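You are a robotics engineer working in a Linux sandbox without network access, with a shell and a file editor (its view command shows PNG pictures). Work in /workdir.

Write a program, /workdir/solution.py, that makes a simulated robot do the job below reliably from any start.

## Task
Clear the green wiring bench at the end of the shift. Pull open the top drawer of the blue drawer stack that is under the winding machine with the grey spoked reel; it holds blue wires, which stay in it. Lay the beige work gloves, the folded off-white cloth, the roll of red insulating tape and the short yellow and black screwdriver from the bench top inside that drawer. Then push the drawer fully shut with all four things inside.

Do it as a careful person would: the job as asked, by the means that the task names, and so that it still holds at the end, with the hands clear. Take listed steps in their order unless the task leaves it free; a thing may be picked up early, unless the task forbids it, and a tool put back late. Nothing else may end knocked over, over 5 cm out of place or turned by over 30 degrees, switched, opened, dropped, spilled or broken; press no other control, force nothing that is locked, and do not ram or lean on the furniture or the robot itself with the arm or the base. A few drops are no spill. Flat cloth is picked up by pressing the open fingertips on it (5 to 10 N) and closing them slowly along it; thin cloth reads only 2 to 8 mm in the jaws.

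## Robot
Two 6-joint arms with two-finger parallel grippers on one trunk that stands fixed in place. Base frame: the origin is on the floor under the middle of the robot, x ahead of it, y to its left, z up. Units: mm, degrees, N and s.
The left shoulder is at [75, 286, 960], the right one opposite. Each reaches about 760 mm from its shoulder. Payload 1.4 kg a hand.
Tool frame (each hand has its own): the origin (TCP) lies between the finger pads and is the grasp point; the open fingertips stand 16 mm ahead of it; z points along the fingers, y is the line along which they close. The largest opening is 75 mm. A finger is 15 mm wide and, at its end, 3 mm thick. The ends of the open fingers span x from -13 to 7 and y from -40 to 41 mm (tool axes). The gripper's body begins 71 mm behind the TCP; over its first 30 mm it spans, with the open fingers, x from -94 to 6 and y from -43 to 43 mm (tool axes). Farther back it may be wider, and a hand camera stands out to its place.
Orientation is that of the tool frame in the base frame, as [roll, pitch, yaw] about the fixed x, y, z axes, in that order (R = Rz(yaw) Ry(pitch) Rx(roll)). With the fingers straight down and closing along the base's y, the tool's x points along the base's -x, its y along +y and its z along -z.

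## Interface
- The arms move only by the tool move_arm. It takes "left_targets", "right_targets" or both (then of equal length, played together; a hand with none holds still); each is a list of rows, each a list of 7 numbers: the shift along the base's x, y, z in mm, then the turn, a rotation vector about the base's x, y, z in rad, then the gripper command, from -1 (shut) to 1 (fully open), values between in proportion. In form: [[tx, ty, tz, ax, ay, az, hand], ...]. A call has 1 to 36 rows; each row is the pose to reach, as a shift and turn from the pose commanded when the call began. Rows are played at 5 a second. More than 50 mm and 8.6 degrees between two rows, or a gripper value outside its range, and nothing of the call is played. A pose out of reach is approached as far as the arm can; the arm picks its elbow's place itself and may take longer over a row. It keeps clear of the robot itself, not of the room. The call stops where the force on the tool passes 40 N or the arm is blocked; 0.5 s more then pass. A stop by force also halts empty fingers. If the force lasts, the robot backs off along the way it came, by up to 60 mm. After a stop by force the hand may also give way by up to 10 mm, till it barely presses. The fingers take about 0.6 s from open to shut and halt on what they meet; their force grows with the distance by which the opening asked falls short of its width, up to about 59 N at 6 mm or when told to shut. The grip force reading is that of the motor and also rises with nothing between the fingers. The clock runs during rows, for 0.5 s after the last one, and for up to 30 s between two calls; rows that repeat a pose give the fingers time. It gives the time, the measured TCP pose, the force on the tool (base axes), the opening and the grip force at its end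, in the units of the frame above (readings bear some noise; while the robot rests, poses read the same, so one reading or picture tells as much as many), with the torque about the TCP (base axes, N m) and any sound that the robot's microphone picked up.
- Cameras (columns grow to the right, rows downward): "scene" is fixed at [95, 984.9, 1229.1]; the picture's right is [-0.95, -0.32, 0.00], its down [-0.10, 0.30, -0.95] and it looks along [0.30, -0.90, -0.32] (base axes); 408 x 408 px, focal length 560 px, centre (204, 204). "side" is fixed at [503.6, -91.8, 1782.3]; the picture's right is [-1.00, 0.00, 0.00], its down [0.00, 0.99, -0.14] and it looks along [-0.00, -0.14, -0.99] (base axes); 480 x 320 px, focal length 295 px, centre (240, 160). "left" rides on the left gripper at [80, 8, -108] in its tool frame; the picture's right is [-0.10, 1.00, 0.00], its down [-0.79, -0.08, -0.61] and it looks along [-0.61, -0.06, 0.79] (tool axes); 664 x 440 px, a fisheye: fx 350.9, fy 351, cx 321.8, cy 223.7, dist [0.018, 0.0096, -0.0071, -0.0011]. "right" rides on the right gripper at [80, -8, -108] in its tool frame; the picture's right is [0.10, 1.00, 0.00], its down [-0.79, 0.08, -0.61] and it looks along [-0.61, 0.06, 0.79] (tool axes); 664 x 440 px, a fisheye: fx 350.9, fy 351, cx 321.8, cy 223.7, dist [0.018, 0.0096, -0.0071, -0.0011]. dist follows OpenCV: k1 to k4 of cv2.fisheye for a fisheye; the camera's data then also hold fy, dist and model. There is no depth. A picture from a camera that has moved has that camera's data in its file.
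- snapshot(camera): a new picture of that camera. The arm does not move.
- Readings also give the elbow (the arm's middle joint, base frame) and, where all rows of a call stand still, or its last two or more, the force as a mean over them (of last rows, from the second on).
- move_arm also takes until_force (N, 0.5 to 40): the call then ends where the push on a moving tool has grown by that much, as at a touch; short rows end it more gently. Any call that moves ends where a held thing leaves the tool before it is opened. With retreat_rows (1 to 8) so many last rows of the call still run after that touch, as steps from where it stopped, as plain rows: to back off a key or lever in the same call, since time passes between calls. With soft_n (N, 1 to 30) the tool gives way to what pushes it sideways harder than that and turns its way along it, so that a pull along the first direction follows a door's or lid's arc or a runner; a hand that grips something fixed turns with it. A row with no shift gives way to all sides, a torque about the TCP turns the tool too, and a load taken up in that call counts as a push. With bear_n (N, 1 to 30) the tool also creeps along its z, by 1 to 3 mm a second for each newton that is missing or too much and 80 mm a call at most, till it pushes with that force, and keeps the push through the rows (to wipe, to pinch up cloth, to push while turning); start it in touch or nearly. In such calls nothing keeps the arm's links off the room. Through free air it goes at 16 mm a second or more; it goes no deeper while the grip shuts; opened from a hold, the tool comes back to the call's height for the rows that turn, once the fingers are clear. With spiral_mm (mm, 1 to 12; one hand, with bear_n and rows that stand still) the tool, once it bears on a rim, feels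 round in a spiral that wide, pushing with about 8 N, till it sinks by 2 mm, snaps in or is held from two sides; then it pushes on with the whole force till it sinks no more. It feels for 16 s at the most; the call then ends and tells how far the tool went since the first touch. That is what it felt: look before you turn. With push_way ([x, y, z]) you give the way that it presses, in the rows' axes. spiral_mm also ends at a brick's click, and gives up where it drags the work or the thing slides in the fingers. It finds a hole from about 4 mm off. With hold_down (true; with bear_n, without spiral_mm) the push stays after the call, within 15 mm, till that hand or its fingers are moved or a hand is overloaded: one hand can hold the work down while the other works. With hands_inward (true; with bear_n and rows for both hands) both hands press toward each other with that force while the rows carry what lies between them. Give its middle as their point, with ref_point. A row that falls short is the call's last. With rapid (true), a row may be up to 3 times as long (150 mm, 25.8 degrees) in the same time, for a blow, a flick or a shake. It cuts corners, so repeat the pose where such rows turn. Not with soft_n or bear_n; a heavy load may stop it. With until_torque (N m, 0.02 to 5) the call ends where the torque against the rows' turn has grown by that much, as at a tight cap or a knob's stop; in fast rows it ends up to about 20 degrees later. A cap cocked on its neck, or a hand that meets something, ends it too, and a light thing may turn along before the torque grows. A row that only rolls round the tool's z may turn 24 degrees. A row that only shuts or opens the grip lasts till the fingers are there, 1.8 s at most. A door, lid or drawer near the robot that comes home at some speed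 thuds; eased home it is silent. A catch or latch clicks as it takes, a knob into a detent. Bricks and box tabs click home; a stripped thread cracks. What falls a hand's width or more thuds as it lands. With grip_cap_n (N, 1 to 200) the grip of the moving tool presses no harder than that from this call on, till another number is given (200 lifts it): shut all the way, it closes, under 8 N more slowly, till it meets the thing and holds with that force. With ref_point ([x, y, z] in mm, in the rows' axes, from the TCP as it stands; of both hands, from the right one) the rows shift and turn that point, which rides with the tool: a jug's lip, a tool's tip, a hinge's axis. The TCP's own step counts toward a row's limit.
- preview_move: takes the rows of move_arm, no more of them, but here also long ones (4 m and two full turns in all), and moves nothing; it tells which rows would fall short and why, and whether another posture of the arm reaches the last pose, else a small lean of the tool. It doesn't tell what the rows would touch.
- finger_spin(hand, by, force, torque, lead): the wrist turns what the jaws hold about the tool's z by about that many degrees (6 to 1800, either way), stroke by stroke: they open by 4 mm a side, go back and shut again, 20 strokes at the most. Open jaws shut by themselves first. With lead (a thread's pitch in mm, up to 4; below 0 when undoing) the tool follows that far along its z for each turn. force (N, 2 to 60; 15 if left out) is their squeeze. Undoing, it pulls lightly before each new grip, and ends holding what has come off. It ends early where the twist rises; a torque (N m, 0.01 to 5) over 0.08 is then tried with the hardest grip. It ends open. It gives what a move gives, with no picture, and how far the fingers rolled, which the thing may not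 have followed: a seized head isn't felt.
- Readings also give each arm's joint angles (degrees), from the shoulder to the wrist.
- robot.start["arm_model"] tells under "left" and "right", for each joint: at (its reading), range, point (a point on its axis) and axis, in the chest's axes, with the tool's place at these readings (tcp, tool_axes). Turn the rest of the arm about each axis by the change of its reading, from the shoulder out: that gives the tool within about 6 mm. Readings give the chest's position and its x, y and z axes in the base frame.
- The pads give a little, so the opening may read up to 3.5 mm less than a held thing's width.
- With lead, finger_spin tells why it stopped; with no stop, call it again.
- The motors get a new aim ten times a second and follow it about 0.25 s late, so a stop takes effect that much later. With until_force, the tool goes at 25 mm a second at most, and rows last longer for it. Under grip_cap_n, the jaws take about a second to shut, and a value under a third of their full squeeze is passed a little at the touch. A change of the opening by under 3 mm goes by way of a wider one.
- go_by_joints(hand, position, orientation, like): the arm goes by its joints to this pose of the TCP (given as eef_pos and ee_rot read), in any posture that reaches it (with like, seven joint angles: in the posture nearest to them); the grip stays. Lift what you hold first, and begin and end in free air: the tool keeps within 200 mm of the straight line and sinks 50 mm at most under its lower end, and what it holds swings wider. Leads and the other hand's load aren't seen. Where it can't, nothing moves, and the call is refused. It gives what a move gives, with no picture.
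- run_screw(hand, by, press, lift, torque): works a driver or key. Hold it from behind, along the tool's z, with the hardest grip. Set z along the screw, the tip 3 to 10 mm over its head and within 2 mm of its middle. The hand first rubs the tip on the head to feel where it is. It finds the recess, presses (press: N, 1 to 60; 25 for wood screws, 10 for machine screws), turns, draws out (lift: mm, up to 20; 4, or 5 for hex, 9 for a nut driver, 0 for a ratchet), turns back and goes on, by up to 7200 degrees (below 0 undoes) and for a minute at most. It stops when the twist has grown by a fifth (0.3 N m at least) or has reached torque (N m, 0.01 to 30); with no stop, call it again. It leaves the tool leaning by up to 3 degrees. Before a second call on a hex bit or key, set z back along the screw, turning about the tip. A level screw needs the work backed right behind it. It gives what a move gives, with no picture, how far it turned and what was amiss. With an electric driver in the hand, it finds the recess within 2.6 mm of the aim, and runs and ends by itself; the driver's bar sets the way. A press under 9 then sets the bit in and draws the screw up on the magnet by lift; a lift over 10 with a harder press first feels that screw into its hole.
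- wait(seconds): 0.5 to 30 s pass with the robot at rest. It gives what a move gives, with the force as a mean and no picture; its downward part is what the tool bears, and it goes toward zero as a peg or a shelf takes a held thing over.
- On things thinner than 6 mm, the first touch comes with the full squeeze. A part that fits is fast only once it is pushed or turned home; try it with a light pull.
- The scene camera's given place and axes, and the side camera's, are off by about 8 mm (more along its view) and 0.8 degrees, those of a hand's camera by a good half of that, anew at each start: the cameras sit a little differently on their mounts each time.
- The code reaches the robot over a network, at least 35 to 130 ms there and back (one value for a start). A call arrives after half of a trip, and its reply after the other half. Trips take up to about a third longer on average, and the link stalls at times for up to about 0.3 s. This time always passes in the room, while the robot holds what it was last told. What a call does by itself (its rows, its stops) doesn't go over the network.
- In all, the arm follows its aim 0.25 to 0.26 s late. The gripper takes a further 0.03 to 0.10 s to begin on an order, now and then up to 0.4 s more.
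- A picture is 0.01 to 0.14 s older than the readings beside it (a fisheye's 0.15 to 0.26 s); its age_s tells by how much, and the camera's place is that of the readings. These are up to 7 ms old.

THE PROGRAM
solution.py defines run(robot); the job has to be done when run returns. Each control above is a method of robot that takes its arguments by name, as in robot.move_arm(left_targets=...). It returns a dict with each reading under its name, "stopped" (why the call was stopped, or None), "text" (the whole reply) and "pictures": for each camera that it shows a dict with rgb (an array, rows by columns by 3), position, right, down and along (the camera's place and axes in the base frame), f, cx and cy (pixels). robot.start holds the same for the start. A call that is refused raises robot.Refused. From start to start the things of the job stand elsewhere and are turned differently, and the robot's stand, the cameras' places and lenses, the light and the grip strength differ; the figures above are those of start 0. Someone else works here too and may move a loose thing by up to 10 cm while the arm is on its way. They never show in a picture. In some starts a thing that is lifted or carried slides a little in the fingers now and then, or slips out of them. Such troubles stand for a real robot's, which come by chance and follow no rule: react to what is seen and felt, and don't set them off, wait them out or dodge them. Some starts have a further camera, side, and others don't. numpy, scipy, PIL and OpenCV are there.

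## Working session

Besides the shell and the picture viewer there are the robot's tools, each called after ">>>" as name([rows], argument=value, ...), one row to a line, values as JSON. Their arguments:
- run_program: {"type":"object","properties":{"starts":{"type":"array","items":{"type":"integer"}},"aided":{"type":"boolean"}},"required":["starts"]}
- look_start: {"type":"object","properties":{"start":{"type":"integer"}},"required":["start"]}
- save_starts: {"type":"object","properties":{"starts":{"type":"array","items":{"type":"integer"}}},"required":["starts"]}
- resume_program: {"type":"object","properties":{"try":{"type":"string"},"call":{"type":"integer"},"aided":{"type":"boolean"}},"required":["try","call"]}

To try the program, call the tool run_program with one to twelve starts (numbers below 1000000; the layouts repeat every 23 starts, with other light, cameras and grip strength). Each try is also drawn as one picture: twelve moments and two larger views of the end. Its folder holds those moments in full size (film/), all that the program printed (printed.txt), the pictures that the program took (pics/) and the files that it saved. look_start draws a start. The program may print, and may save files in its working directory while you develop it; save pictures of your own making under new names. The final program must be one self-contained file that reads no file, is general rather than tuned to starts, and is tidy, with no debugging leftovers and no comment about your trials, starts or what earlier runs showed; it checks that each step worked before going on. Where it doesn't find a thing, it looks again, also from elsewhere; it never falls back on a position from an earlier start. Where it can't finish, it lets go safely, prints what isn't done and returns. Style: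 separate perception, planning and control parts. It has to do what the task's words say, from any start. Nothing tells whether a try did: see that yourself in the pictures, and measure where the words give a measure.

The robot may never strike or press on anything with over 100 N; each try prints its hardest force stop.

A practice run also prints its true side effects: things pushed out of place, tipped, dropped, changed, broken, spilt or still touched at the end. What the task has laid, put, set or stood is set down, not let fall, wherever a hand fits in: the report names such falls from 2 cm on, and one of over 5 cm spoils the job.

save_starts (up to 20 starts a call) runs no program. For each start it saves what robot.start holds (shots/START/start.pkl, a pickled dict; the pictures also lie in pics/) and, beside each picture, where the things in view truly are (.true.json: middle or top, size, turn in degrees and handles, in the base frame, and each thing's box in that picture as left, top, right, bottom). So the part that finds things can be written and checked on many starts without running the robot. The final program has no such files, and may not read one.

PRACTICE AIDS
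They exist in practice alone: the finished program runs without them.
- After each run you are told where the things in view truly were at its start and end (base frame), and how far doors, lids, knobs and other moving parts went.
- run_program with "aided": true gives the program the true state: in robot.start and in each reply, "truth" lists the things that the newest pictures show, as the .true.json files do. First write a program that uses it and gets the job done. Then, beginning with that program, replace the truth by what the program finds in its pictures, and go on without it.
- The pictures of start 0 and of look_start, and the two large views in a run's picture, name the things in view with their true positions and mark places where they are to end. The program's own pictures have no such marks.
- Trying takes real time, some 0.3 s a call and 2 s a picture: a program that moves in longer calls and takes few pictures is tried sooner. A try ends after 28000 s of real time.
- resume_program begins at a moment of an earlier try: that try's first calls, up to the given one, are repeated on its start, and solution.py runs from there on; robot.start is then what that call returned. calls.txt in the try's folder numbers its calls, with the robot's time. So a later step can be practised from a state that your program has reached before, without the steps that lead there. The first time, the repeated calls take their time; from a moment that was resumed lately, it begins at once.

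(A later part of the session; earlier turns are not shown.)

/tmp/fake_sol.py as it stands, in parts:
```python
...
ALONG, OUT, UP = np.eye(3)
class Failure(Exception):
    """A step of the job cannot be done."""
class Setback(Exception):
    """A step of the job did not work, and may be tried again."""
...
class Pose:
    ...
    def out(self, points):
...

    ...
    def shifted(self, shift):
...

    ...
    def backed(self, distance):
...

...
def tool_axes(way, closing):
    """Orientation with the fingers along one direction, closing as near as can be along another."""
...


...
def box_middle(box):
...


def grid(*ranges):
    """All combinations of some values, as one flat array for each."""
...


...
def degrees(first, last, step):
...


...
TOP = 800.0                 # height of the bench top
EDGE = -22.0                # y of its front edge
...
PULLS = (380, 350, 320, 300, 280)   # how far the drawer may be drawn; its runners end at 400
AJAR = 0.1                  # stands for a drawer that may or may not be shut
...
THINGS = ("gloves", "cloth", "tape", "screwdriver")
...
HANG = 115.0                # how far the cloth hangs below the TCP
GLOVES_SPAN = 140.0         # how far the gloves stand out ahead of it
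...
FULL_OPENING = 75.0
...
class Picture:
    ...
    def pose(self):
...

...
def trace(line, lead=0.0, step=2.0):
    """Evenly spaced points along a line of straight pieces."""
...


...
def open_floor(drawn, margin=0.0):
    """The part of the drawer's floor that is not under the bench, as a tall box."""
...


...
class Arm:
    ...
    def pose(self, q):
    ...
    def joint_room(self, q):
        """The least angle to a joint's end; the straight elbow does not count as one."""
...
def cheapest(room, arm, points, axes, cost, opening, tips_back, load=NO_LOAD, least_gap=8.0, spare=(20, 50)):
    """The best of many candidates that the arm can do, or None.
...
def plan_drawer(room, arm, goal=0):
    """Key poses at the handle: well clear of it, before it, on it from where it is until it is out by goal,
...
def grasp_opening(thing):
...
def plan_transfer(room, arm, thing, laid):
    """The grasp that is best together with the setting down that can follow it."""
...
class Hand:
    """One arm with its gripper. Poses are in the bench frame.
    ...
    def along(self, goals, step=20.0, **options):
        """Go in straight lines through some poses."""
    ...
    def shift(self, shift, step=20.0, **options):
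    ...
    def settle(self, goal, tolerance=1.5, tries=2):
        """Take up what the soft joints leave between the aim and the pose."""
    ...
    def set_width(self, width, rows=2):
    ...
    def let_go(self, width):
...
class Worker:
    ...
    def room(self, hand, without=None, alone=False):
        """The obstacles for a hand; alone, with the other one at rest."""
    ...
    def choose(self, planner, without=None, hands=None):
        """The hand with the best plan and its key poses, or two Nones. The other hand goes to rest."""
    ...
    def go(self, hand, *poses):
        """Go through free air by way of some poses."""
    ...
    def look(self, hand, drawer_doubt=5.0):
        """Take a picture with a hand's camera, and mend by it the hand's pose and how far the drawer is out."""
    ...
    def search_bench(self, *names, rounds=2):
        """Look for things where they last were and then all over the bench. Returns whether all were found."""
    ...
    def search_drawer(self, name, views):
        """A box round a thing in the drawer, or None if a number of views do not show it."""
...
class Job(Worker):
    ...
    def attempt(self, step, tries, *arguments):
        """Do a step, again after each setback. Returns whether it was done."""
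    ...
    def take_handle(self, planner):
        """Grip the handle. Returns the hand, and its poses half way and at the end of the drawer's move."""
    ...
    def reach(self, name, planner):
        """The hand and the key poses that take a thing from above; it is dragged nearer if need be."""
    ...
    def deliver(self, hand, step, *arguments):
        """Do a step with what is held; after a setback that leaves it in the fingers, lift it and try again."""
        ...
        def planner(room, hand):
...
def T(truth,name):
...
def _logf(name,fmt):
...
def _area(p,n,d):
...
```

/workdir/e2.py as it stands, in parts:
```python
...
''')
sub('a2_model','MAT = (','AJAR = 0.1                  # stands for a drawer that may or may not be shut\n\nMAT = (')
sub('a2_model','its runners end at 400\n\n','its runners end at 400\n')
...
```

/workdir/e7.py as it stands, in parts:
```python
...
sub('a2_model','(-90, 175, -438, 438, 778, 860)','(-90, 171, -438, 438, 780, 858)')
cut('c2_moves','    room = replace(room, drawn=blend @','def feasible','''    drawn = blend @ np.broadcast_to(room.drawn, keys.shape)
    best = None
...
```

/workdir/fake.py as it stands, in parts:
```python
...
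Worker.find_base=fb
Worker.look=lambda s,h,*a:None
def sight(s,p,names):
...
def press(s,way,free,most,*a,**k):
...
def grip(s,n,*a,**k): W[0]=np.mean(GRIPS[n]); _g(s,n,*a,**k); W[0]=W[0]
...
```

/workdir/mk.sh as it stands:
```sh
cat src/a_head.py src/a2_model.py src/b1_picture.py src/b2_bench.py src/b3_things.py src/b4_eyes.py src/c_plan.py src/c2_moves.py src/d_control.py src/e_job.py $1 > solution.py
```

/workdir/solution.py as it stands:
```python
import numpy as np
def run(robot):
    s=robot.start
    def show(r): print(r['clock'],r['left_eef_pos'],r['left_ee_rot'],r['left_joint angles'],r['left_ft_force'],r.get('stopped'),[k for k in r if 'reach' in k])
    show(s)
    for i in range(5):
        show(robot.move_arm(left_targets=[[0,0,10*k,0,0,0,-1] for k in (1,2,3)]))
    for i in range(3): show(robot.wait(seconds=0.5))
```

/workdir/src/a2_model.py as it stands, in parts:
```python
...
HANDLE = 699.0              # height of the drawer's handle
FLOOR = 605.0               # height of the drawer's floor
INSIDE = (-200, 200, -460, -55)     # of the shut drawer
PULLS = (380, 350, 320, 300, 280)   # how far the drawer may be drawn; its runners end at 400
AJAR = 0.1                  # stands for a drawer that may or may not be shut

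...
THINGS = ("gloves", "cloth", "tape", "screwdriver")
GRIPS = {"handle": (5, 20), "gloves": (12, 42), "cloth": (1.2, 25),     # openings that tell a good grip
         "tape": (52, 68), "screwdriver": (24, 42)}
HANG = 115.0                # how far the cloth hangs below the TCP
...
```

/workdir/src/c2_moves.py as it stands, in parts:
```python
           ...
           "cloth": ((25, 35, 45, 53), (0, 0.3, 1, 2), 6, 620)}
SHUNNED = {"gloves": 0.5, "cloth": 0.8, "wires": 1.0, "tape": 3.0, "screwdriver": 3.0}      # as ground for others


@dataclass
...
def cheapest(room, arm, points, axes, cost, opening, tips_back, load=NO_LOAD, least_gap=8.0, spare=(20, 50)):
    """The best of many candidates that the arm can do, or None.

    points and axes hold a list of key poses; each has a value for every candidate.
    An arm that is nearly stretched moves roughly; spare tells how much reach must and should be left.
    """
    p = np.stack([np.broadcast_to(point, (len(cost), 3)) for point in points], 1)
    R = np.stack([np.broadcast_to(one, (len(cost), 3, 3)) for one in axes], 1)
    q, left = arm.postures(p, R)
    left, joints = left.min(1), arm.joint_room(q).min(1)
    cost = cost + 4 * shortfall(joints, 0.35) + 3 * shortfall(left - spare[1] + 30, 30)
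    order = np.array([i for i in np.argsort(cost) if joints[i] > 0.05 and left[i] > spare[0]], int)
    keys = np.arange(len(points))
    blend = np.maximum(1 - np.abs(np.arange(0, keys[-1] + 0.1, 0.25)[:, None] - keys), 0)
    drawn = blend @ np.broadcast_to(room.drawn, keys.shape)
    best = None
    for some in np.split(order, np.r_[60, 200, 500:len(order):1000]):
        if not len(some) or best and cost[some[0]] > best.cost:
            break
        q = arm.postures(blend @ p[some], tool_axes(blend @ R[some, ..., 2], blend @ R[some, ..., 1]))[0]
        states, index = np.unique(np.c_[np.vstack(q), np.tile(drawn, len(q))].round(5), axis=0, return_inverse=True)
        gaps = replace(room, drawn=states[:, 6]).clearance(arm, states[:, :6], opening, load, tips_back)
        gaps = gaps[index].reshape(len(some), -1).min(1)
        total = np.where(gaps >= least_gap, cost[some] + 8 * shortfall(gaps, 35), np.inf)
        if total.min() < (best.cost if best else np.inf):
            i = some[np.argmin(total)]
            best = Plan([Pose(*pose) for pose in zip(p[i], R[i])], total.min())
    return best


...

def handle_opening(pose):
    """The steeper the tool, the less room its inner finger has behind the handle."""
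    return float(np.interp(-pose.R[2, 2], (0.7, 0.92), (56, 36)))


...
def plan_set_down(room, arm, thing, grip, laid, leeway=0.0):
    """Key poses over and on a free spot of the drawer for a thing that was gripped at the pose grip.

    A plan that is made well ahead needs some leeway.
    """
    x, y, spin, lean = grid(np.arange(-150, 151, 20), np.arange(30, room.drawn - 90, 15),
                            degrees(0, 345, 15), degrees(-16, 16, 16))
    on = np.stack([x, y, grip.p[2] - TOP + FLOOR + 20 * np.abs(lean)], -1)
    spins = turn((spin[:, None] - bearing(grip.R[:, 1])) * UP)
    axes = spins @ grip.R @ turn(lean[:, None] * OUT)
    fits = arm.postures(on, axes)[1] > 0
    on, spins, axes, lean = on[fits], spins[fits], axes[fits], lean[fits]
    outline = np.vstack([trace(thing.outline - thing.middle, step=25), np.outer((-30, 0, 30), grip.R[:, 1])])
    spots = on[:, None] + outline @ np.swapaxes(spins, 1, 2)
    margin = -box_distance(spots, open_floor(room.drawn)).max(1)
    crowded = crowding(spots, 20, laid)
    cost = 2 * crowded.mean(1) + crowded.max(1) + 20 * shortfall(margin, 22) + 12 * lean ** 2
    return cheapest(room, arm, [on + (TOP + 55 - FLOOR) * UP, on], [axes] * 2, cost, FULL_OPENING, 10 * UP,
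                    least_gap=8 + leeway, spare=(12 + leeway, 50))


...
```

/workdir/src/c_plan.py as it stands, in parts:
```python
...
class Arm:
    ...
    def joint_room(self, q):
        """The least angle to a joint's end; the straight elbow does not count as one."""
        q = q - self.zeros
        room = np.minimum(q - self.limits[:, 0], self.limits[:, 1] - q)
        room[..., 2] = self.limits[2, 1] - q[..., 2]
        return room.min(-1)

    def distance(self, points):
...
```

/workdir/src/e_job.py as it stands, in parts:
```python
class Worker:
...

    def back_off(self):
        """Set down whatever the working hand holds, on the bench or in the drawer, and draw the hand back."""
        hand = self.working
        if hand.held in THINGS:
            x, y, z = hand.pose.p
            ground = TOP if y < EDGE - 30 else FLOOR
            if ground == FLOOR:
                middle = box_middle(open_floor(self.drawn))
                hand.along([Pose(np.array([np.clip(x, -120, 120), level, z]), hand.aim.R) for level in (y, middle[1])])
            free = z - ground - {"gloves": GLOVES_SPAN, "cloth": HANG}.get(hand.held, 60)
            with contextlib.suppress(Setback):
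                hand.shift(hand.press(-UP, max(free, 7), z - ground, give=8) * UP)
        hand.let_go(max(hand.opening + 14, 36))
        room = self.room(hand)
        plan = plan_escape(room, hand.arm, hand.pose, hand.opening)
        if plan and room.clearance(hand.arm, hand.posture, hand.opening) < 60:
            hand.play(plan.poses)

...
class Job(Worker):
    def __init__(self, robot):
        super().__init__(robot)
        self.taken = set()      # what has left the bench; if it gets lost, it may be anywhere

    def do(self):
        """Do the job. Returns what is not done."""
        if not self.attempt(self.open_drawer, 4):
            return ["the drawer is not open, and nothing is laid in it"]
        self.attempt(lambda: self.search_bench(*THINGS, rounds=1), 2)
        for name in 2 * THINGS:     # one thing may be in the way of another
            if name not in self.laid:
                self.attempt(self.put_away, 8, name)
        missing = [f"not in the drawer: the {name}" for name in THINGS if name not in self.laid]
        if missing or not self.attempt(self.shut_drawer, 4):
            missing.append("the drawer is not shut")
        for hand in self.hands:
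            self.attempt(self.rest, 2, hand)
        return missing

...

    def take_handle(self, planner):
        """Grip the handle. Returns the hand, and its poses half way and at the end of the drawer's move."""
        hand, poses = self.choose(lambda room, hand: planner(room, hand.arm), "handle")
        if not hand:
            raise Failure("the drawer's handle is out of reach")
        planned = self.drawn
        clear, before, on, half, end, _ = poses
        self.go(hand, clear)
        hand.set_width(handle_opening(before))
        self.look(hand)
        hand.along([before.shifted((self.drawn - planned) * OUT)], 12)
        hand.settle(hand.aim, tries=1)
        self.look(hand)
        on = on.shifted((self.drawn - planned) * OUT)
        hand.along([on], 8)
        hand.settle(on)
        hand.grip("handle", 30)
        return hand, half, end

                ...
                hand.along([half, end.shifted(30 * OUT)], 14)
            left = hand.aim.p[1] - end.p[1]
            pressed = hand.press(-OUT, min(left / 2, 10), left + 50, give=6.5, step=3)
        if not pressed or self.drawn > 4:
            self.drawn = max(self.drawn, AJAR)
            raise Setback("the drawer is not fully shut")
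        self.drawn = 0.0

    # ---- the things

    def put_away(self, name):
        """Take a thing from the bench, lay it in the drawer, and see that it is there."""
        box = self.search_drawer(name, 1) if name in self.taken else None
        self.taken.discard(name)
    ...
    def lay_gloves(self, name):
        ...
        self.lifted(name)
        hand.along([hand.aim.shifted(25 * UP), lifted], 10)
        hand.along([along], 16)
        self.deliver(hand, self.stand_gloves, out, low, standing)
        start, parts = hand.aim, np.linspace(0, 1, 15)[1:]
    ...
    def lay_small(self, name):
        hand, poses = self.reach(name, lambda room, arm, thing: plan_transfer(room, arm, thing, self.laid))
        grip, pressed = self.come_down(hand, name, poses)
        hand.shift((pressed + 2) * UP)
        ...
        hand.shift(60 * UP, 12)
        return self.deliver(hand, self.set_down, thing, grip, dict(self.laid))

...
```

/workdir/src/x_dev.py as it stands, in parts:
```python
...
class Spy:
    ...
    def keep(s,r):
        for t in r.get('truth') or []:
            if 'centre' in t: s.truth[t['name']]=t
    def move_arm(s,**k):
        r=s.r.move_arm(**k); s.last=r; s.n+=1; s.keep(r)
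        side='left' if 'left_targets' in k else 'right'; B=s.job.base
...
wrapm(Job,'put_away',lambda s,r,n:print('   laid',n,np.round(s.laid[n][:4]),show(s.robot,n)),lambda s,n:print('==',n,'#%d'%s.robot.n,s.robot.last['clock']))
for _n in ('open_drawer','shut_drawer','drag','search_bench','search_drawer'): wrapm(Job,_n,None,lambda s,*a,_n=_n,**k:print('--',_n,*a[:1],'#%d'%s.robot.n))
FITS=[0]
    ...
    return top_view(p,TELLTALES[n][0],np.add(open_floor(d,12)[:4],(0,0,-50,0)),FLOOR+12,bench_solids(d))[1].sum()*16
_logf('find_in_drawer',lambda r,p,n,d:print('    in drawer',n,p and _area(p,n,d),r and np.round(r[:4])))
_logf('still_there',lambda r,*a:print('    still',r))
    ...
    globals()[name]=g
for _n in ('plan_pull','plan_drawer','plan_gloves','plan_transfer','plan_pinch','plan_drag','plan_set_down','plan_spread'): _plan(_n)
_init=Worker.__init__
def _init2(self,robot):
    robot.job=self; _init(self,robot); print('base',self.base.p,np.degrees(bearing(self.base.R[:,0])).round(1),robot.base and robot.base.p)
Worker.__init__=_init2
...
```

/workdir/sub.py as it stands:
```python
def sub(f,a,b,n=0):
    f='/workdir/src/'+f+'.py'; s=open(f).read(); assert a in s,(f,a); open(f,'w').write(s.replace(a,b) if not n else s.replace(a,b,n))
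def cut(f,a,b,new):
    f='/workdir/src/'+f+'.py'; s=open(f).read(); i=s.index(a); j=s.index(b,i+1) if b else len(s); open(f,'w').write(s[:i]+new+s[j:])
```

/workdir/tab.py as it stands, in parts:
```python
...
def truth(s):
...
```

>>> resume_program(try="016_start56", call=45, aided=true)

```text
start 56: the program ran to its end; ended at 100 s after 8 calls; force stops 0; side effects: line gloves is still touched; picture: runs/018_start56/film.png
truly, at the start (base frame, mm): blue wire drawer middle [732.0, -181.0, 641.0], slid to 0.0 (shut 0.0, open 400.0); work gloves middle [450.0, -263.0, 813.0], turned 45.0 degrees; wiping cloth middle [495.0, -538.0, 803.0], its own corners [[494.0, -631.0, 801.0], [499.0, -627.0, 803.0], [496.0, -625.0, 804.0], [491.0, -625.0, 806.0]], 27% lying open; insulating tape middle [667.0, -180.0, 809.0], turned -129.0 degrees; stubby screwdriver middle [295.0, -413.0, 816.0], turned 88.0 degrees; terminal crimper power switch middle [281.0, -634.0, 1030.0], turned to 0.0 degrees (shut 0.0, open 90.0); terminal crimper ram middle [310.0, -706.0, 925.0], slid to -0.0 (shut 0.0, open 22.0)
truly, at the end (base frame, mm): blue wire drawer middle [473.0, 79.0, 641.0], slid to 366.9 (shut 0.0, open 400.0); work gloves middle [430.0, -239.0, 881.0], turned 45.0 degrees; blue wire drawer top [504.0, 47.0, 605.0], turned -135.0 degrees; wiping cloth middle [495.0, -538.0, 803.0], its own corners [[494.0, -631.0, 801.0], [499.0, -627.0, 803.0], [496.0, -625.0, 804.0], [491.0, -625.0, 806.0]], 27% lying open; insulating tape middle [667.0, -180.0, 809.0], turned -129.0 degrees; stubby screwdriver middle [295.0, -413.0, 816.0], turned 88.0 degrees; terminal crimper power switch middle [281.0, -634.0, 1030.0], turned to 0.0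 degrees (shut 0.0, open 90.0); terminal crimper ram middle [310.0, -706.0, 925.0], slid to -0.0 (shut 0.0, open 22.0); lead coiler zero button middle [723.0, -242.0, 870.0], slid to -0.0 (shut 0.0, open 4.0); motor wire middle [-59.0, -788.0, 807.0], turned -135.0 degrees; motor wire middle [-37.0, -808.0, 807.0], turned -132.0 degrees; motor wire middle [-16.0, -828.0, 807.0], turned -137.0 degrees; wire tray middle [-28.0, -820.0, 807.0], turned -135.0 degrees; motor wire middle [5.0, -853.0, 807.0], turned -138.0 degrees; motor wire middle [410.0, 31.0, 608.0], turned -137.0 degrees; motor wire middle [388.0, 51.0, 608.0], turned -138.0 degrees
truly, parts that move: blue wire drawer slides from 0 (shut) to 400 (open) mm: 0 at the start, 0 to 366.9 on the way, 366.9 at the end; terminal crimper power switch turns from 0 (shut) to 90 (open) degrees: 0 at the start, 0 to 0 on the way, 0 at the end; terminal crimper ram slides from 0 (shut) to 22 (open) mm: -0 at the start, -0 to -0 on the way, -0 at the end; gland drawer slides from 0 (shut) to 400 (open) mm: 0 at the start, 0 to 0 on the way, 0 at the end; lead coiler zero button slides from 0 (shut) to 4 (open) mm: -0 at the start, -0 to -0 on the way, -0 at the end; bearing heater power switch turns from 0 (shut) to 90 (open) degrees: 0 at the start, 0 to 0 on the way, 0 at the end; bearing heater start button slides from 0 (shut) to 4 (open) mm: -0 at the start, -0 to -0 on the way, -0 at the end; lead coiler crank turns from 0 (shut) to 360 (open) degrees: 0 at the start, 0 to 0 on the way, 0 at the end
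91.3 [387.1, -215.1, 861.8] [-94.9, -2.7, -135.6] [56.4, 57.7, 0.0, 107.1, -69.8, 100.5, 93.6] [-0.2, -1.4, 0.4] None []
92.5 [386.8, -214.1, 877.5] [-97.5, -2.2, -135.5] [56.3, 52.6, 0.0, 108.6, -63.7, 100.4, 93.6] [2.5, -3.1, -3.9] None []
93.7 [386.9, -213.8, 905.0] [-98.0, -2.1, -135.5] [56.3, 47.4, 0.0, 109.5, -58.7, 100.4, 93.6] [3.0, -3.6, -5.4] None []
94.8 [388.0, -213.4, 932.0] [-98.5, -2.0, -135.4] [56.1, 42.5, 0.0, 109.6, -53.5, 100.3, 93.6] [3.1, -3.6, -5.9] None []
96.0 [387.1, -211.9, 954.0] [-99.7, -1.7, -135.4] [56.2, 38.1, 0.0, 109.5, -47.7, 100.4, 93.6] [2.9, -2.2, -4.5] None []
97.2 [386.9, -211.5, 980.7] [-100.1, -1.6, -135.3] [56.2, 34.0, 0.0, 108.3, -42.0, 100.4, 93.6] [-0.8, 2.1, -5.4] None []
98.2 [386.8, -211.6, 980.6] [-100.1, -1.6, -135.3] [56.2, 34.0, 0.0, 108.3, -42.0, 100.4, 93.6] [0.3, 0.3, -4.5] None []
99.3 [386.8, -211.6, 980.8] [-100.1, -1.7, -135.3] [56.2, 34.0, 0.0, 108.3, -42.0, 100.4, 93.6] [0.4, 1.1, -4.7] None []
100.3 [386.8, -211.7, 981.0] [-100.1, -1.7, -135.3] [56.2, 34.0, 0.0, 108.3, -42.0, 100.4, 93.5] [-0.5, 0.7, -3.4] None []
```

```bash
cd /workdir; cp -r src src_016; cat > e1.py <<'E'
from sub import *
# wires
sub('c2_moves','"wires": 1.0,','"wires": 10.0,')
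sub('c2_moves','''    outline = np.vstack([trace(thing.outline - thing.middle, step=25), np.outer((-30, 0, 30), grip.R[:, 1])])
''','''    fingers = np.outer((-0.55, 0, 0.55), grasp_opening(thing) * grip.R[:, 1])
    outline = np.vstack([trace(thing.outline - thing.middle, step=25), fingers])
''')
sub('c2_moves','''+ 12 * lean ** 2
''','''+ 12 * lean ** 2
    cost += (spins @ thing.axis)[:, 0] ** 2 * (thing.shape.symmetry > 0)    # lengthwise it cannot roll as the drawer moves
''')
sub('c2_moves','''      # as ground for others
''','''      # as ground for others
CORNER = (-200, -110, EDGE, 130)    # of the drawer; the arm that gets the screwdriver reaches it best
''')
sub('e_job','''        hand, poses = self.reach(name, lambda room, arm, thing: plan_transfer(room, arm, thing, self.laid))
''','''        shunned = {"screwdriver": CORNER, **self.laid} if name == "tape" else dict(self.laid)
        hand, poses = self.reach(name, lambda room, arm, thing: plan_transfer(room, arm, thing, shunned))
''')
sub('e_job','self.set_down, thing, grip, dict(self.laid))','self.set_down, thing, grip, shunned)')
# joint room
sub('c_plan','''        room[..., 2] = self.limits[2, 1] - q[..., 2]
''','''        room[..., 2] = self.limits[2, 1] - q[..., 2]
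        room[..., 3::2] *= np.cos(q[..., 4:5])      # with the wrist swung far, these two turn much for little
''')
sub('c2_moves','''        total = np.where(gaps >= least_gap, cost''','''        total = np.where((gaps >= least_gap) & (arm.joint_room(q).min(1) > 0.04), cost''')
# gloves lift
sub('e_job','''        hand.along([hand.aim.shifted(25 * UP), lifted], 10)
        hand.along([along], 16)
''','''        hand.shift(25 * UP, 10)
        self.deliver(hand, Hand.along, [lifted, along], 12)
''')
cut('e_job','    def back_off(self):','        hand.let_go(max(hand.opening + 14, 36))','''    def lower(self, hand):
        """Bring what a hand holds down on to the bench, if it is over that, or else into the drawer."""
        ahead = GLOVES_SPAN * hand.pose.R[:, 2] * (hand.held == "gloves")
        x, y, _ = hand.pose.p + ahead / 2
        ground = TOP if y < EDGE - 30 else FLOOR
        if ground == FLOOR:
            hand.shift((np.clip(x, -120, 120) - x) * ALONG)
            hand.shift((box_middle(open_floor(self.drawn))[1] / 2 - y) * OUT)
        height = hand.pose.p[2] - ground
        free = height + ahead[2] - (HANG if hand.held == "cloth" else 40)
        hand.shift(hand.press(-UP, max(free, 7), height, give=8) * UP)

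    def back_off(self):
        """Set down whatever the working hand holds, and draw the hand back."""
        hand = self.working
        if hand.held in THINGS:
            with contextlib.suppress(Setback):
                self.lower(hand)
''')
# drawer by its wall
sub('a_head','AJAR = 0.1 ','WIDE = 330                  # far enough to leave room behind the wires\nAJAR = 0.1 ')
sub('a_head','''FLOOR = 605.0 ''','''WALL = (203.0, 737.0)       # x and height of the rim of its side walls
FLOOR = 605.0 ''')
sub('a_head','GRIPS = {"handle": (5, 20), "gloves": (12, 42), "cloth": (1.2, 25),     # openings that tell a good grip\n         "tape"',
    'GRIPS = {"handle": (5, 20), "wall": (-1, 12), "gloves": (12, 42),       # openings that tell a good grip\n         "cloth": (1.2, 25), "tape"')
sub('c2_moves','def handle_opening(pose):','''def plan_slide(room, arm, goal):
    """Key poses as at the handle, but for a grip from above on one of the drawer's side walls."""
    side, y, tilt, flip = grid((-1, 1), np.arange(60, 161, 20), degrees(-30, 30, 10), (-1, 1))
    axes = tool_axes(np.stack([0 * tilt, -np.sin(tilt), -np.cos(tilt)], -1), flip[:, None] * ALONG)
    stations = room.drawn + np.array([0, 0, 0, 0.5, 1, 1]) * (goal - room.drawn)
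    on = np.stack([side * WALL[0], y - min(room.drawn, goal), np.full_like(y, WALL[1] - 8)], -1)
    points = [on + station * OUT - back * axes[..., 2] for station, back in zip(stations, (130, 50, 0, 0, 0, 58))]
    return cheapest(replace(room, drawn=stations), arm, points, [axes] * 6, 3 * tilt ** 2, FULL_OPENING, 0 * UP)


def handle_opening(pose):''')
cut('e_job','    def take_handle(self, planner):','    # ---- the things','''    def take_hold(self, part, planner):
        """Grip the drawer's handle or wall. Returns the hand, and its poses half way and at the end of the move."""
        hand, poses = self.choose(lambda room, hand: planner(room, hand.arm), part)
        if not hand:
            raise Failure(f"the drawer's {part} is out of reach")
        planned = self.drawn
        clear, before, on, half, end, _ = poses
        self.go(hand, clear)
        hand.set_width(handle_opening(before) if part == "handle" else FULL_OPENING)
        self.look(hand)
        hand.along([before.shifted((self.drawn - planned) * OUT)], 12)
        hand.settle(hand.aim, tries=1)
        self.look(hand)
        on = on.shifted((self.drawn - planned) * OUT)
        hand.along([on], 8)
        hand.settle(on)
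        hand.grip(part, 30)
        return hand, half, end

    @contextlib.contextmanager
    def moving_drawer(self, hand):
        """Keep track of the drawer while a hand moves it; then let go of it and look."""
        lead = hand.pose.p[1] - self.drawn
        try:
            yield
        finally:
            self.drawn = max(hand.pose.p[1] - lead, AJAR)
        on = hand.pose
        hand.let_go(35)
        hand.settle(on, 4, 1)
        hand.along([on.backed(58)], 15)
        self.look(hand, 10)

    def move_drawer(self, part, planner):
        """Take the drawer to where a plan leads. The wires in it tell whether it has got there."""
        hand, half, end = self.take_hold(part, planner)
        with self.moving_drawer(hand):
            hand.along([half, end], 14)
            lag = (end.p[1] - hand.pose.p[1]) * OUT
            hand.shift(lag)
            hand.shift(-lag)

    def see_wires(self):
        """Note where the wires are. From then on they tell whether the drawer has gone along with the hand."""
        wires = self.search_drawer("wires", 3)
        if not wires:
            raise Setback("the blue wires do not show in the drawer")
        self.wires_lead = self.wires_lead or wires[3] - self.drawn
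        if abs(wires[3] - self.wires_lead - self.drawn) > 35:
            self.drawn = wires[3] - self.wires_lead
        self.laid["wires"] = wires

    def open_drawer(self):
        if self.drawn < PULLS[-1] - 25:
            self.move_drawer("handle", plan_pull)
        self.see_wires()
        if self.drawn < PULLS[-1] - 25:
            raise Setback("the drawer is not open")

    def slide_drawer(self, goal):
        """Move the open drawer by its wall, where its handle is too close under the robot."""
        if abs(self.drawn - goal) > 25:
            self.move_drawer("wall", lambda room, arm: plan_slide(room, arm, goal))
        self.see_wires()
        if abs(self.drawn - goal) > 25:
            raise Setback("the drawer has not gone along with the hand")

    def shut_drawer(self):
        """Push the drawer in, ease it home until it stands, and see that it is shut."""
        if not any(plan_drawer(self.room(hand, "handle", alone=True), hand.arm) for hand in self.hands):
            self.slide_drawer(PULLS[-1] - 20)
        hand, half, end = self.take_hold("handle", plan_drawer)
        with self.moving_drawer(hand):
            if self.drawn > 80:
                hand.along([half, end.shifted(30 * OUT)], 14)
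            left = hand.aim.p[1] - end.p[1]
            pressed = hand.press(-OUT, min(left / 2, 10), left + 50, give=6.5, step=3)
            hand.shift(min(pressed, 5) * OUT)
        if not pressed or self.drawn > 4:
            self.drawn = max(self.drawn, AJAR)
            raise Setback("the drawer is not fully shut")
        self.drawn = 0.0

''')
sub('e_job','"""Take the drawer to where a plan leads. The wires in it tell whether it has got there."""','"""Take the drawer to where a plan leads."""')
sub('e_job','''        self.attempt(lambda: self.search_bench(*THINGS, rounds=1), 2)
''','''        if self.drawn < WIDE:
            self.attempt(self.slide_drawer, 2, PULLS[0])
        self.attempt(lambda: self.search_bench(*THINGS, rounds=1), 2)
''')
sub('e_job','''it may be anywhere
''','''it may be anywhere
        self.wires_lead = None  # y of the wires' front in the shut drawer
''')
sub('x_dev',"('plan_pull','plan_drawer',","('plan_pull','plan_slide','plan_drawer',")
sub('x_dev',"('open_drawer','shut_drawer',","('open_drawer','slide_drawer','shut_drawer',")
sub('x_dev','''            if 'centre' in t: s.truth[t['name']]=t
''','''            if 'centre' in t: s.truth[t['name']]=t
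        s.wires=[t for t in r.get('truth') or [] if t['name']=='motor wire' and t['centre'][2]<700] or getattr(s,'wires',[])
''')
sub('x_dev','''_logf('find_in_drawer',lambda r,p,n,d:print('    in drawer',n,p and _area(p,n,d),r and np.round(r[:4])))''',
'''SPY=[]
def _wires():
    s=SPY[0]; D=T(s.truth.values(),'drawer')
    return ' '.join('(%.0f %.0f t%.0f)'%(*(s.base.out(t['centre'])-D['now']*OUT)[:2],t['tilt']) for t in s.wires) if s.base else ''
_logf('find_in_drawer',lambda r,p,n,d:print('    in drawer',n,p and _area(p,n,d),r and np.round(r[:4]),_wires()))''')
sub('x_dev','''    robot.job=self; ''','''    robot.job=self; SPY[:]=[robot]; ''')
E
python e1.py; python fake.py "[]"; (OMP_NUM_THREADS=1 python fake.py "[2,0,4,12,15,19]" "{}" x | sed -f f.sed > /tmp/a.txt &  OMP_NUM_THREADS=1 python fake.py "[18,1,3,6,8,20]" "{}" x | sed -f f.sed > /tmp/b.txt; wait); cat /tmp/a.txt /tmp/b.txt
```

```text
2 85s pull 12.0 s173 | pull 13.2 s54 | gl 2.9 s65 | gl 2.9 s65 | the cloth is out of reach | transfer 11.7 s43 | sd 11.4 s153 [-50 30 628.] | transfer 34.4 s37 | sd 30.9 s41 [-90 30 635.] | drag 9.4 s29 | now at [-420 -139 3.1] | pinch 5.2 s27 | spread 17.1 s28 [-56 50 656.] | dr 5.3 s173 | dr 6.9 s54 | OK | clock 213
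0 28s pull 0.7 s49 | pull 7.7 s47 | gl 1.2 s49 | gl 1.2 s49 | pinch 1.8 s68 | spread 2.8 s49 [-56 100 656.] | drag 3.8 s36 | now at [-86.6 -79.7 0 ] | transfer 6.8 s49 | sd 6.5 s32 [-50 105 622.] | transfer 5.8 s209 | sd 4.8 s46 [-110 45 628.] | dr 0.7 s69 | dr 10.6 s44 | OK | clock 210
4 33s pull 1.3 s71 | pull 8.2 s54 | gl 1.1 s53 | gl 1.1 s53 | pinch 1.8 s80 | spread 2.3 s54 [-11 100 656.] | transfer 4.3 s42 | sd 3.8 s58 [-50 120 622.] | transfer 3.2 s170 | sd 3.0 s58 [-110 45 628.] | dr 1.3 s71 | dr 13.6 s21 | OK | clock 198
12 56s pull 0.3 s46 | pull 13.4 s20 | gl 1.2 s47 | gl 1.2 s47 | pinch 1.9 s50 | spread 7.4 s25 [-86 100 656.] | drag 5.1 s38 | now at [-134.1 -86.1 0 ] | drag 1.2 s47 | now at [-174.1 -86.1 0 ] | transfer 15.4 s48 | sd 13.9 s19 [-30 105 628.] | transfer 10.6 s238 | sd 10.4 s23 [-90 30 628.] | dr 0.4 s72 | OK | clock 232
15 84s pull 12.0 s173 | pull 13.2 s54 | gl 2.9 s64 | gl 2.9 s64 | the cloth is out of reach | transfer 12.2 s48 | sd 11.9 s170 [110 30 622.] | transfer 33.0 s29 | sd 17.1 s27 [-10 30 635.] | drag 9.4 s29 | now at [-420 -139 3.1] | pinch 5.1 s28 | spread 15.4 s51 [-86 50 656.] | dr 5.3 s173 | dr 6.9 s54 | OK | clock 220
19 36s pull 0.7 s49 | pull 7.7 s47 | gl 1.2 s49 | gl 1.2 s49 | pinch 1.8 s68 | spread 2.8 s49 [-56 100 656.] | drag 5.7 s33 | now at [-78.5 -73 0 ] | transfer 6.9 s44 | sd 6.5 s32 [-50 105 622.] | transfer 5.0 s191 | sd 3.8 s44 [-110 45 622.] | dr 0.7 s69 | dr 10.6 s44 | OK | clock 212
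18 84s pull 12.0 s173 | pull 13.2 s55 | gl 2.9 s65 | gl 2.9 s65 | drag 9.5 s28 | now at [-420 -139 3.1] | drag 1.3 s40 | now at [-420 -99 3.1] | pinch 3.5 s45 | spread 12.4 s51 [-86 50 656.] | transfer 12.2 s51 | sd 11.9 s170 [110 30 622.] | transfer 29.3 s50 | sd 29.1 s59 [-110 30 628.] | dr 5.3 s173 | dr 6.9 s55 | OK | clock 244
1 29s pull 0.8 s45 | pull 4.9 s54 | gl 0.9 s52 | gl 0.9 s52 | pinch 2.2 s45 | spread 2.2 s55 [-11 100 656.] | drag 5.6 s31 | now at [ -71.2 -100.7 0 ] | transfer 4.2 s43 | sd 3.8 s59 [-50 120 622.] | transfer 3.1 s159 | sd 3.0 s48 [-110 75 622.] | dr 1.4 s63 | dr 5.3 s68 | OK | clock 225
3 140s pull 5.0 s67 | pull 10.4 s93 | gl 5.7 s85 | gl 5.7 s85 | pinch 2.2 s90 | spread 4.4 s129 [ 43 35 656.] | transfer 4.5 s48 | sd 4.2 s40 [110 75 622.] | transfer 2.3 s177 | sd 2.3 s150 [-110 90 622.] | dr 3.0 s67 | dr 12.9 s29 | OK | clock 196
6 35s pull 0.6 s48 | pull 4.5 s51 | gl 1.0 s51 | gl 1.0 s51 | pinch 2.7 s36 | spread 3.1 s39 [-56 100 656.] | drag 15.8 s7 | now at [-118 -94.6 0 ] | transfer 7.3 s44 | sd 6.9 s29 [-50 105 622.] | transfer 5.0 s171 | sd 4.6 s40 [-110 45 630.] | dr 1.6 s55 | dr 5.2 s51 | OK | clock 228
8 134s pull 5.3 s75 | pull 8.7 s88 | gl 5.7 s55 | gl 5.7 s55 | pinch 2.4 s43 | spread 3.8 s146 [ 43 35 656.] | transfer 2.8 s66 | sd 2.5 s53 [130 75 622.] | transfer 2.1 s150 | sd 1.4 s153 [-130 75 625.] | dr 3.3 s75 | dr 7.8 s56 | OK | clock 228
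20 38s pull 2.6 s32 | pull 3.6 s88 | gl 2.0 s32 | gl 2.0 s32 | pinch 3.1 s46 | spread 1.9 s109 [ 35 146 656.] | drag 3.3 s45 | now at [ -7.7 -98.4 0 ] | transfer 4.5 s44 | sd 4.1 s147 [-50 120 622.] | transfer 1.7 s114 | sd 1.2 s114 [-130 90 625.] | dr 5.4 s32 | dr 3.8 s92 | OK | clock 226Traceback (most recent call last):
  File "/workdir/e1.py", line 53, in <module>
    sub('a_head','AJAR = 0.1 ','WIDE = 330                  # far enough to leave room behind the wires\nAJAR = 0.1 ')
    ~~~^^^^^^^^^^^^^^^^^^^^^^^^^^^^^^^^^^^^^^^^^^^^^^^^^^^^^^^^^^^^^^^^^^^^^^^^^^^^^^^^^^^^^^^^^^^^^^^^^^^^^^^^^^^^^^^
  File "/workdir/sub.py", line 2, in sub
    f='/workdir/src/'+f+'.py'; s=open(f).read(); assert a in s,(f,a); open(f,'w').write(s.replace(a,b) if not n else s.replace(a,b,n))
                                                        ^^^^^^
AssertionError: ('/workdir/src/a_head.py', 'AJAR = 0.1 ')
```

```bash
cd /workdir; python - <<'E'
s=open('e1.py').read()
s='from sub import *\n'+s[s.index('# drawer by its wall'):].replace("sub('a_head'","sub('a2_model'")
open('e2.py','w').write(s)
E
python e2.py && python fake.py "[]"; sed -i "s/^Worker.look=/Job.see_wires=lambda s:s.laid.update(wires=s.search_drawer('wires',3))\nWorker.look=/" fake.py; (OMP_NUM_THREADS=1 python fake.py "[2,15]" "{}" x | sed -f f.sed > /tmp/a.txt &  OMP_NUM_THREADS=1 python fake.py "[18,0]" "{}" x | sed -f f.sed > /tmp/b.txt; wait); cat /tmp/a.txt /tmp/b.txt; grep plan_slide /tmp/fake2.txt
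```

```text
2 90s pull 12.0 s173 | pull 13.2 s54 | slide 0.2 s106 | slide 0.3 s46 | gl 0.7 s93 | gl 8.4 s16 | gl 0.7 s93 | gl 8.4 s16 | the cloth is out of reach | transfer 2.2 s66 | sd 1.9 s173 [-50 120 622.] | transfer 6.7 s36 | sd 4.5 s40 [-90 45 627.] | drag 9.4 s29 | now at [-420 -139 3.1] | pinch 5.2 s27 | spread 4.4 s46 [-41 100 656.] | slide 0.3 s105 | slide 0.7 s50 | dr 4.1 s205 | dr 5.2 s54 | OK | clock 246
15 65s pull 12.0 s173 | pull 13.2 s54 | slide 0.2 s106 | slide 0.3 s47 | gl 0.7 s93 | gl 8.4 s16 | gl 0.7 s93 | gl 8.4 s16 | the cloth is out of reach | transfer 2.3 s48 | sd 2.0 s239 [ 70 120 622.] | transfer 8.1 s29 | sd 3.6 s33 [-90 75 629.] | drag 9.4 s29 | now at [-420 -139 3.1] | pinch 5.1 s28 | spread 3.6 s44 [-56 75 656.] | slide 0.3 s105 | slide 0.7 s50 | dr 4.1 s204 | dr 5.2 s54 | OK | clock 251
18 92s pull 12.0 s173 | pull 13.2 s55 | slide 0.2 s106 | slide 0.3 s47 | gl 0.7 s93 | gl 8.3 s17 | gl 0.7 s93 | gl 8.3 s17 | drag 9.5 s28 | now at [-420 -139 3.1] | drag 1.3 s40 | now at [-420 -99 3.1] | pinch 3.5 s45 | spread 2.1 s44 [-56 75 656.] | transfer 2.4 s51 | sd 2.1 s160 [130 105 622.] | transfer 3.5 s80 | sd 3.2 s39 [-110 75 622.] | slide 0.3 s106 | slide 0.7 s50 | dr 4.1 s205 | dr 5.2 s55 | OK | clock 283
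0 22s pull 0.7 s49 | pull 7.7 s47 | gl 1.2 s49 | gl 1.2 s49 | pinch 1.8 s68 | spread 2.8 s49 [-56 100 656.] | drag 3.8 s36 | now at [-86.6 -79.7 0 ] | transfer 6.8 s49 | sd 6.5 s32 [-50 105 622.] | transfer 5.8 s209 | sd 4.8 s46 [-110 45 628.] | dr 0.7 s69 | dr 0.7 s69 | dr 10.6 s44 | OK | clock 211
    plan_slide 0.2 s106 [203. 220. 787.] [ 18.  66. 110.  46.   0.  18.]
    plan_slide 0.3 s46 [-203.  190.  786.] [44. 50. 82. 51. -7. 44.]
    plan_slide 0.3 s105 [203. 100. 787.] [13. 46. 75. 61.  0. 13.]
    plan_slide 0.7 s50 [-203.   90.  786.] [36. 34. 52. 64. -6. 36.]
```

```bash
cd /workdir; python - <<'E'
from sub import *
sub('c2_moves','cost = 2 * crowded.mean(1) + crowded.max(1) +','cost = crowded.mean(1) + 3 * crowded.max(1) - 2 * crowded.min(1) +')
sub('c2_moves','{"gloves": 0.5, "cloth": 0.8, "wires": 10.0,','{"gloves": 0.5, "cloth": 0.4, "wires": 10.0,')
sub('c2_moves','''    """Key poses over and on a free spot of the drawer''','''    """Key poses over and on a free or at least even spot of the drawer''')
E
python fake.py "[]"; (OMP_NUM_THREADS=1 python fake.py "[2,0,4,12,19]" "{}" x | sed -f f.sed > /tmp/a.txt &  OMP_NUM_THREADS=1 python fake.py "[1,3,6,20]" "{}" x | sed -f f.sed > /tmp/b.txt; wait); cat /tmp/a.txt /tmp/b.txt | sed 's/.*spread/spread/'; python tab.py | cut -c1-220 | head -23
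```

```text
spread 4.4 s46 [-41 100 656.] | slide 0.3 s105 | slide 0.7 s50 | dr 4.1 s205 | dr 5.2 s54 | OK | clock 246
spread 2.8 s49 [-56 100 656.] | drag 3.8 s36 | now at [-86.6 -79.7 0 ] | transfer 4.9 s49 | sd 4.6 s32 [-50 90 622.] | transfer 8.5 s209 | sd 7.5 s45 [-110 30 628.] | dr 0.7 s69 | dr 0.7 s69 | dr 10.6 s44 | OK | clock 211
spread 2.3 s54 [-11 100 656.] | transfer 4.1 s42 | sd 3.5 s39 [ 10 75 622.] | transfer 3.5 s170 | sd 3.3 s51 [-110 75 622.] | dr 1.3 s71 | dr 1.3 s71 | dr 13.6 s21 | OK | clock 202
spread 7.4 s25 [-86 100 656.] | drag 5.1 s38 | now at [-134.1 -86.1 0 ] | drag 1.2 s47 | now at [-174.1 -86.1 0 ] | transfer 19.1 s48 | sd 12.1 s16 [-30 75 628.] | transfer 19.0 s238 | sd 18.8 s24 [-90 45 628.] | dr 0.4 s72 | dr 0.4 s72 | OK | clock 234
spread 2.8 s49 [-56 100 656.] | drag 5.7 s33 | now at [-78.5 -73 0 ] | transfer 5.0 s44 | sd 4.6 s32 [-50 90 622.] | transfer 7.2 s191 | sd 6.6 s59 [-110 30 628.] | dr 0.7 s69 | dr 0.7 s69 | dr 10.6 s44 | OK | clock 212
spread 2.2 s55 [-11 100 656.] | drag 5.6 s31 | now at [ -71.2 -100.7 0 ] | transfer 4.1 s43 | sd 3.6 s48 [-10 75 622.] | transfer 2.6 s159 | sd 2.6 s56 [-110 120 622.] | dr 1.4 s63 | dr 1.4 s63 | dr 5.3 s68 | OK | clock 227
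spread 4.4 s129 [ 43 35 656.] | transfer 3.2 s48 | sd 2.9 s54 [ 30 60 622.] | transfer 3.4 s177 | sd 3.4 s150 [-110 90 622.] | dr 3.0 s67 | dr 3.0 s67 | dr 12.9 s29 | OK | clock 196
spread 3.1 s39 [-56 100 656.] | drag 15.8 s7 | now at [-118 -94.6 0 ] | transfer 5.6 s44 | sd 5.2 s27 [-50 90 622.] | transfer 6.5 s171 | sd 6.1 s38 [-110 30 630.] | dr 1.6 s55 | dr 1.6 s55 | dr 5.2 s51 | OK | clock 228
spread 1.9 s109 [ 35 146 656.] | drag 3.3 s45 | now at [ -7.7 -98.4 0 ] | transfer 3.4 s44 | sd 2.9 s60 [ 50 75 622.] | transfer 2.2 s114 | sd 1.6 s82 [-130 75 625.] | dr 5.4 s32 | dr 5.4 s32 | dr 3.8 s92 | OK | clock 223
 0 h=[616.   6. 699.] ang=135.0 glov [486, -228, 813] (-257, -73) y45 clot [530, -503, 803] (-420,-299) y0 tape [696, -55, 809] (  13, -99) y153 scre [305, -414, 816] (-516, -77) y176  4 1
 1 h=[616. -64. 699.] ang=135.0 glov [486, -298, 813] (-257, -73) y45 clot [530, -573, 803] (-420,-299) y0 tape [750, -129, 809] (  48,-140) y-122 scre [366, -508, 816] (-490,-137) y-68  4 1
 2 h=[531. 190. 699.] ang=180.0 glov [604, -67, 813] (-257, -73) y90 clot [830, -230, 803] (-420,-299) y0 tape [610, 212, 809] (  22, -79) y-60 scre [628, -319, 816] (-509, -97) y124  4 0
 3 h=[ 510. -100.  699.] ang=135.0 glov [380, -334, 813] (-257, -73) y45 clot [424, -609, 803] (-420,-299) y0 tape [624, -151, 809] (  44,-116) y13 scre [284, -525, 816] (-460,-140) y2  4 2
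 4 h=[581. -29. 699.] ang=135.0 glov [450, -263, 813] (-258, -72) y45 clot [495, -538, 803] (-420,-299) y0 tape [622, -122, 809] ( -36, -94) y-18 scre [286, -466, 816] (-517,-100) y171  4 1
 5 h=[581. -29. 699.] ang=135.0 glov [450, -263, 813] (-258, -72) y45 clot [495, -538, 803] (-420,-299) y0 tape [701, -139, 809] (   7,-162) y28 scre [258, -449, 816] (-525, -68) y-147  4 3
 6 h=[651. -29. 699.] ang=135.0 glov [521, -263, 813] (-257, -73) y45 clot [566, -538, 803] (-420,-299) y0 tape [790, -52, 809] (  82,-114) y-33 scre [343, -442, 816] (-509, -74) y-135  4 1
 7 h=[581. -29. 699.] ang=135.0 glov [450, -263, 813] (-258, -72) y45 clot [495, -538, 803] (-420,-299) y0 tape [655, -76, 809] (  19, -85) y-163 scre [224, -477, 816] (-569, -64) y138  4 2
 8 h=[ 510. -170.  699.] ang=135.0 glov [380, -404, 813] (-257, -73) y45 clot [424, -679, 803] (-420,-299) y0 tape [616, -257, 809] (  13,-136) y-109 scre [198, -567, 816] (-501, -60) y22  4 2
 9 h=[651. -29. 699.] ang=135.0 glov [521, -263, 813] (-257, -73) y45 clot [566, -538, 803] (-420,-299) y0 tape [751, -69, 809] (  42, -98) y11 scre [349, -424, 816] (-492, -65) y-178  4 0
10 h=[581. -29. 699.] ang=135.0 glov [450, -263, 813] (-258, -72) y45 clot [495, -538, 803] (-420,-299) y0 tape [667, -180, 809] ( -45,-167) y-129 scre [295, -413, 816] (-473, -69) y88  4 1
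11 h=[651. -29. 699.] ang=135.0 glov [521, -263, 813] (-257, -73) y45 clot [566, -538, 803] (-420,-299) y0 tape [737, -51, 809] (  45, -76) y-92 scre [458, -471, 816] (-449,-176) y-48  4 0
12 h=[651.  42. 699.] ang=135.0 glov [521, -192, 813] (-257, -73) y45 clot [566, -467, 803] (-420,-299) y0 tape [716, -43, 809] ( -14,-106) y-60 scre [337, -386, 816] (-524, -80) y168  4 3
13 h=[581. -29. 699.] ang=135.0 glov [450, -263, 813] (-258, -72) y45 clot [495, -538, 803] (-420,-299) y0 tape [648, -111, 809] ( -10,-105) y105 scre [353, -480, 816] (-480,-157) y98  4 2
14 h=[581. -29. 699.] ang=135.0 glov [450, -263, 813] (-258, -72) y45 clot [495, -538, 803] (-420,-299) y0 tape [679, -103, 809] (  16,-121) y-18 scre [267, -464, 816] (-529, -85) y94  4 1
15 h=[531. 190. 699.] ang=180.0 glov [604, -67, 813] (-257, -73) y90 clot [830, -230, 803] (-420,-299) y0 tape [642, 267, 809] (  77,-111) y-34 scre [655, -292, 816] (-482,-124) y-128  4 0
16 h=[581. -29. 699.] ang=135.0 glov [450, -263, 813] (-258, -72) y45 clot [495, -538, 803] (-420,-299) y0 tape [655, -151, 809] ( -33,-138) y76 scre [283, -423, 816] (-489, -67) y-170  4 4
17 h=[581. -29. 699.] ang=135.0 glov [450, -263, 813] (-258, -72) y45 clot [495, -538, 803] (-420,-299) y0 tape [686, -157, 809] ( -16,-164) y14 scre [264, -431, 816] (-508, -60) y124  4 4
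18 h=[531. 190. 699.] ang=180.0 glov [604, -67, 813] (-257, -73) y90 clot [830, -230, 803] (-420,-299) y0 tape [626, 182, 809] (  -8, -95) y-154 scre [587, -339, 816] (-529, -56) y180  4 0
19 h=[616.   6. 699.] ang=135.0 glov [486, -228, 813] (-257, -73) y45 clot [530, -503, 803] (-420,-299) y0 tape [697, 12, 809] (  61, -53) y-28 scre [311, -424, 816] (-519, -88) y71  4 3
20 h=[ 581. -170.  699.] ang=135.0 glov [450, -404, 813] (-258, -72) y45 clot [495, -679, 803] (-420,-299) y0 tape [730, -245, 809] (  52,-158) y-21 scre [260, -604, 816] (-533, -79) y-140  4 0
21 h=[581. -29. 699.] ang=135.0 glov [450, -263, 813] (-258, -72) y45 clot [495, -538, 803] (-420,-299) y0 tape [704, -119, 809] (  23,-150) y-39 scre [303, -424, 816] (-475, -82) y-102  4 2
22 h=[581. -29. 699.] ang=135.0 glov [450, -263, 813] (-258, -72) y45 clot [495, -538, 803] (-420,-299) y0 tape [614, -108, 809] ( -32, -79) y-109 scre [271, -453, 816] (-519, -80) y-80  4 3
```

```bash
cd /workdir; python - <<'E'
from sub import *
sub('c2_moves','CORNER = (-200, -110, EDGE, 130) ','CORNER = (-200, -65, EDGE, 130)  ')
E
python fake.py "[]"; (OMP_NUM_THREADS=1 python fake.py "[0,12,19]" "{}" x | sed -f f.sed > /tmp/a.txt &  OMP_NUM_THREADS=1 python fake.py "[1,6,11]" "{}" x | sed -f f.sed > /tmp/b.txt; wait); cat /tmp/a.txt /tmp/b.txt | sed 's/.*spread/spread/'; sh mk.sh src/x_dev.py
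```

```text
spread 2.8 s49 [-56 100 656.] | drag 3.8 s36 | now at [-86.6 -79.7 0 ] | transfer 12.9 s49 | sd 8.3 s15 [-10 105 622.] | transfer 6.8 s178 | sd 6.6 s35 [-110 75 628.] | dr 0.7 s69 | dr 0.7 s69 | dr 10.6 s44 | OK | clock 211
spread 7.4 s25 [-86 100 656.] | drag 5.1 s38 | now at [-134.1 -86.1 0 ] | drag 1.2 s47 | now at [-174.1 -86.1 0 ] | transfer 22.4 s48 | sd 18.5 s16 [-30 75 628.] | transfer 19.0 s238 | sd 18.8 s24 [-90 45 628.] | dr 0.4 s72 | dr 0.4 s72 | OK | clock 234
spread 2.8 s49 [-56 100 656.] | drag 5.7 s33 | now at [-78.5 -73 0 ] | transfer 13.0 s44 | sd 8.3 s15 [-10 105 622.] | transfer 6.2 s179 | sd 5.8 s39 [-110 75 625.] | dr 0.7 s69 | dr 0.7 s69 | dr 10.6 s44 | OK | clock 216
spread 2.2 s55 [-11 100 656.] | drag 5.6 s31 | now at [ -71.2 -100.7 0 ] | transfer 4.1 s43 | sd 3.6 s48 [-10 75 622.] | transfer 2.6 s159 | sd 2.6 s56 [-110 120 622.] | dr 1.4 s63 | dr 1.4 s63 | dr 5.3 s68 | OK | clock 227
spread 3.1 s39 [-56 100 656.] | drag 15.8 s7 | now at [-118 -94.6 0 ] | transfer 14.6 s44 | sd 14.1 s17 [-30 75 622.] | transfer 6.8 s171 | sd 6.4 s38 [-110 30 630.] | dr 1.6 s55 | dr 1.6 s55 | dr 5.2 s51 | OK | clock 229
spread 3.1 s39 [-56 100 656.] | drag 6.8 s34 | now at [-114.7 -76.4 0 ] | transfer 8.4 s21 | sd 5.4 s36 [-10 75 628.] | transfer 5.0 s192 | sd 4.7 s44 [-110 120 622.] | dr 1.6 s55 | dr 1.6 s55 | dr 5.2 s51 | OK | clock 228
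```

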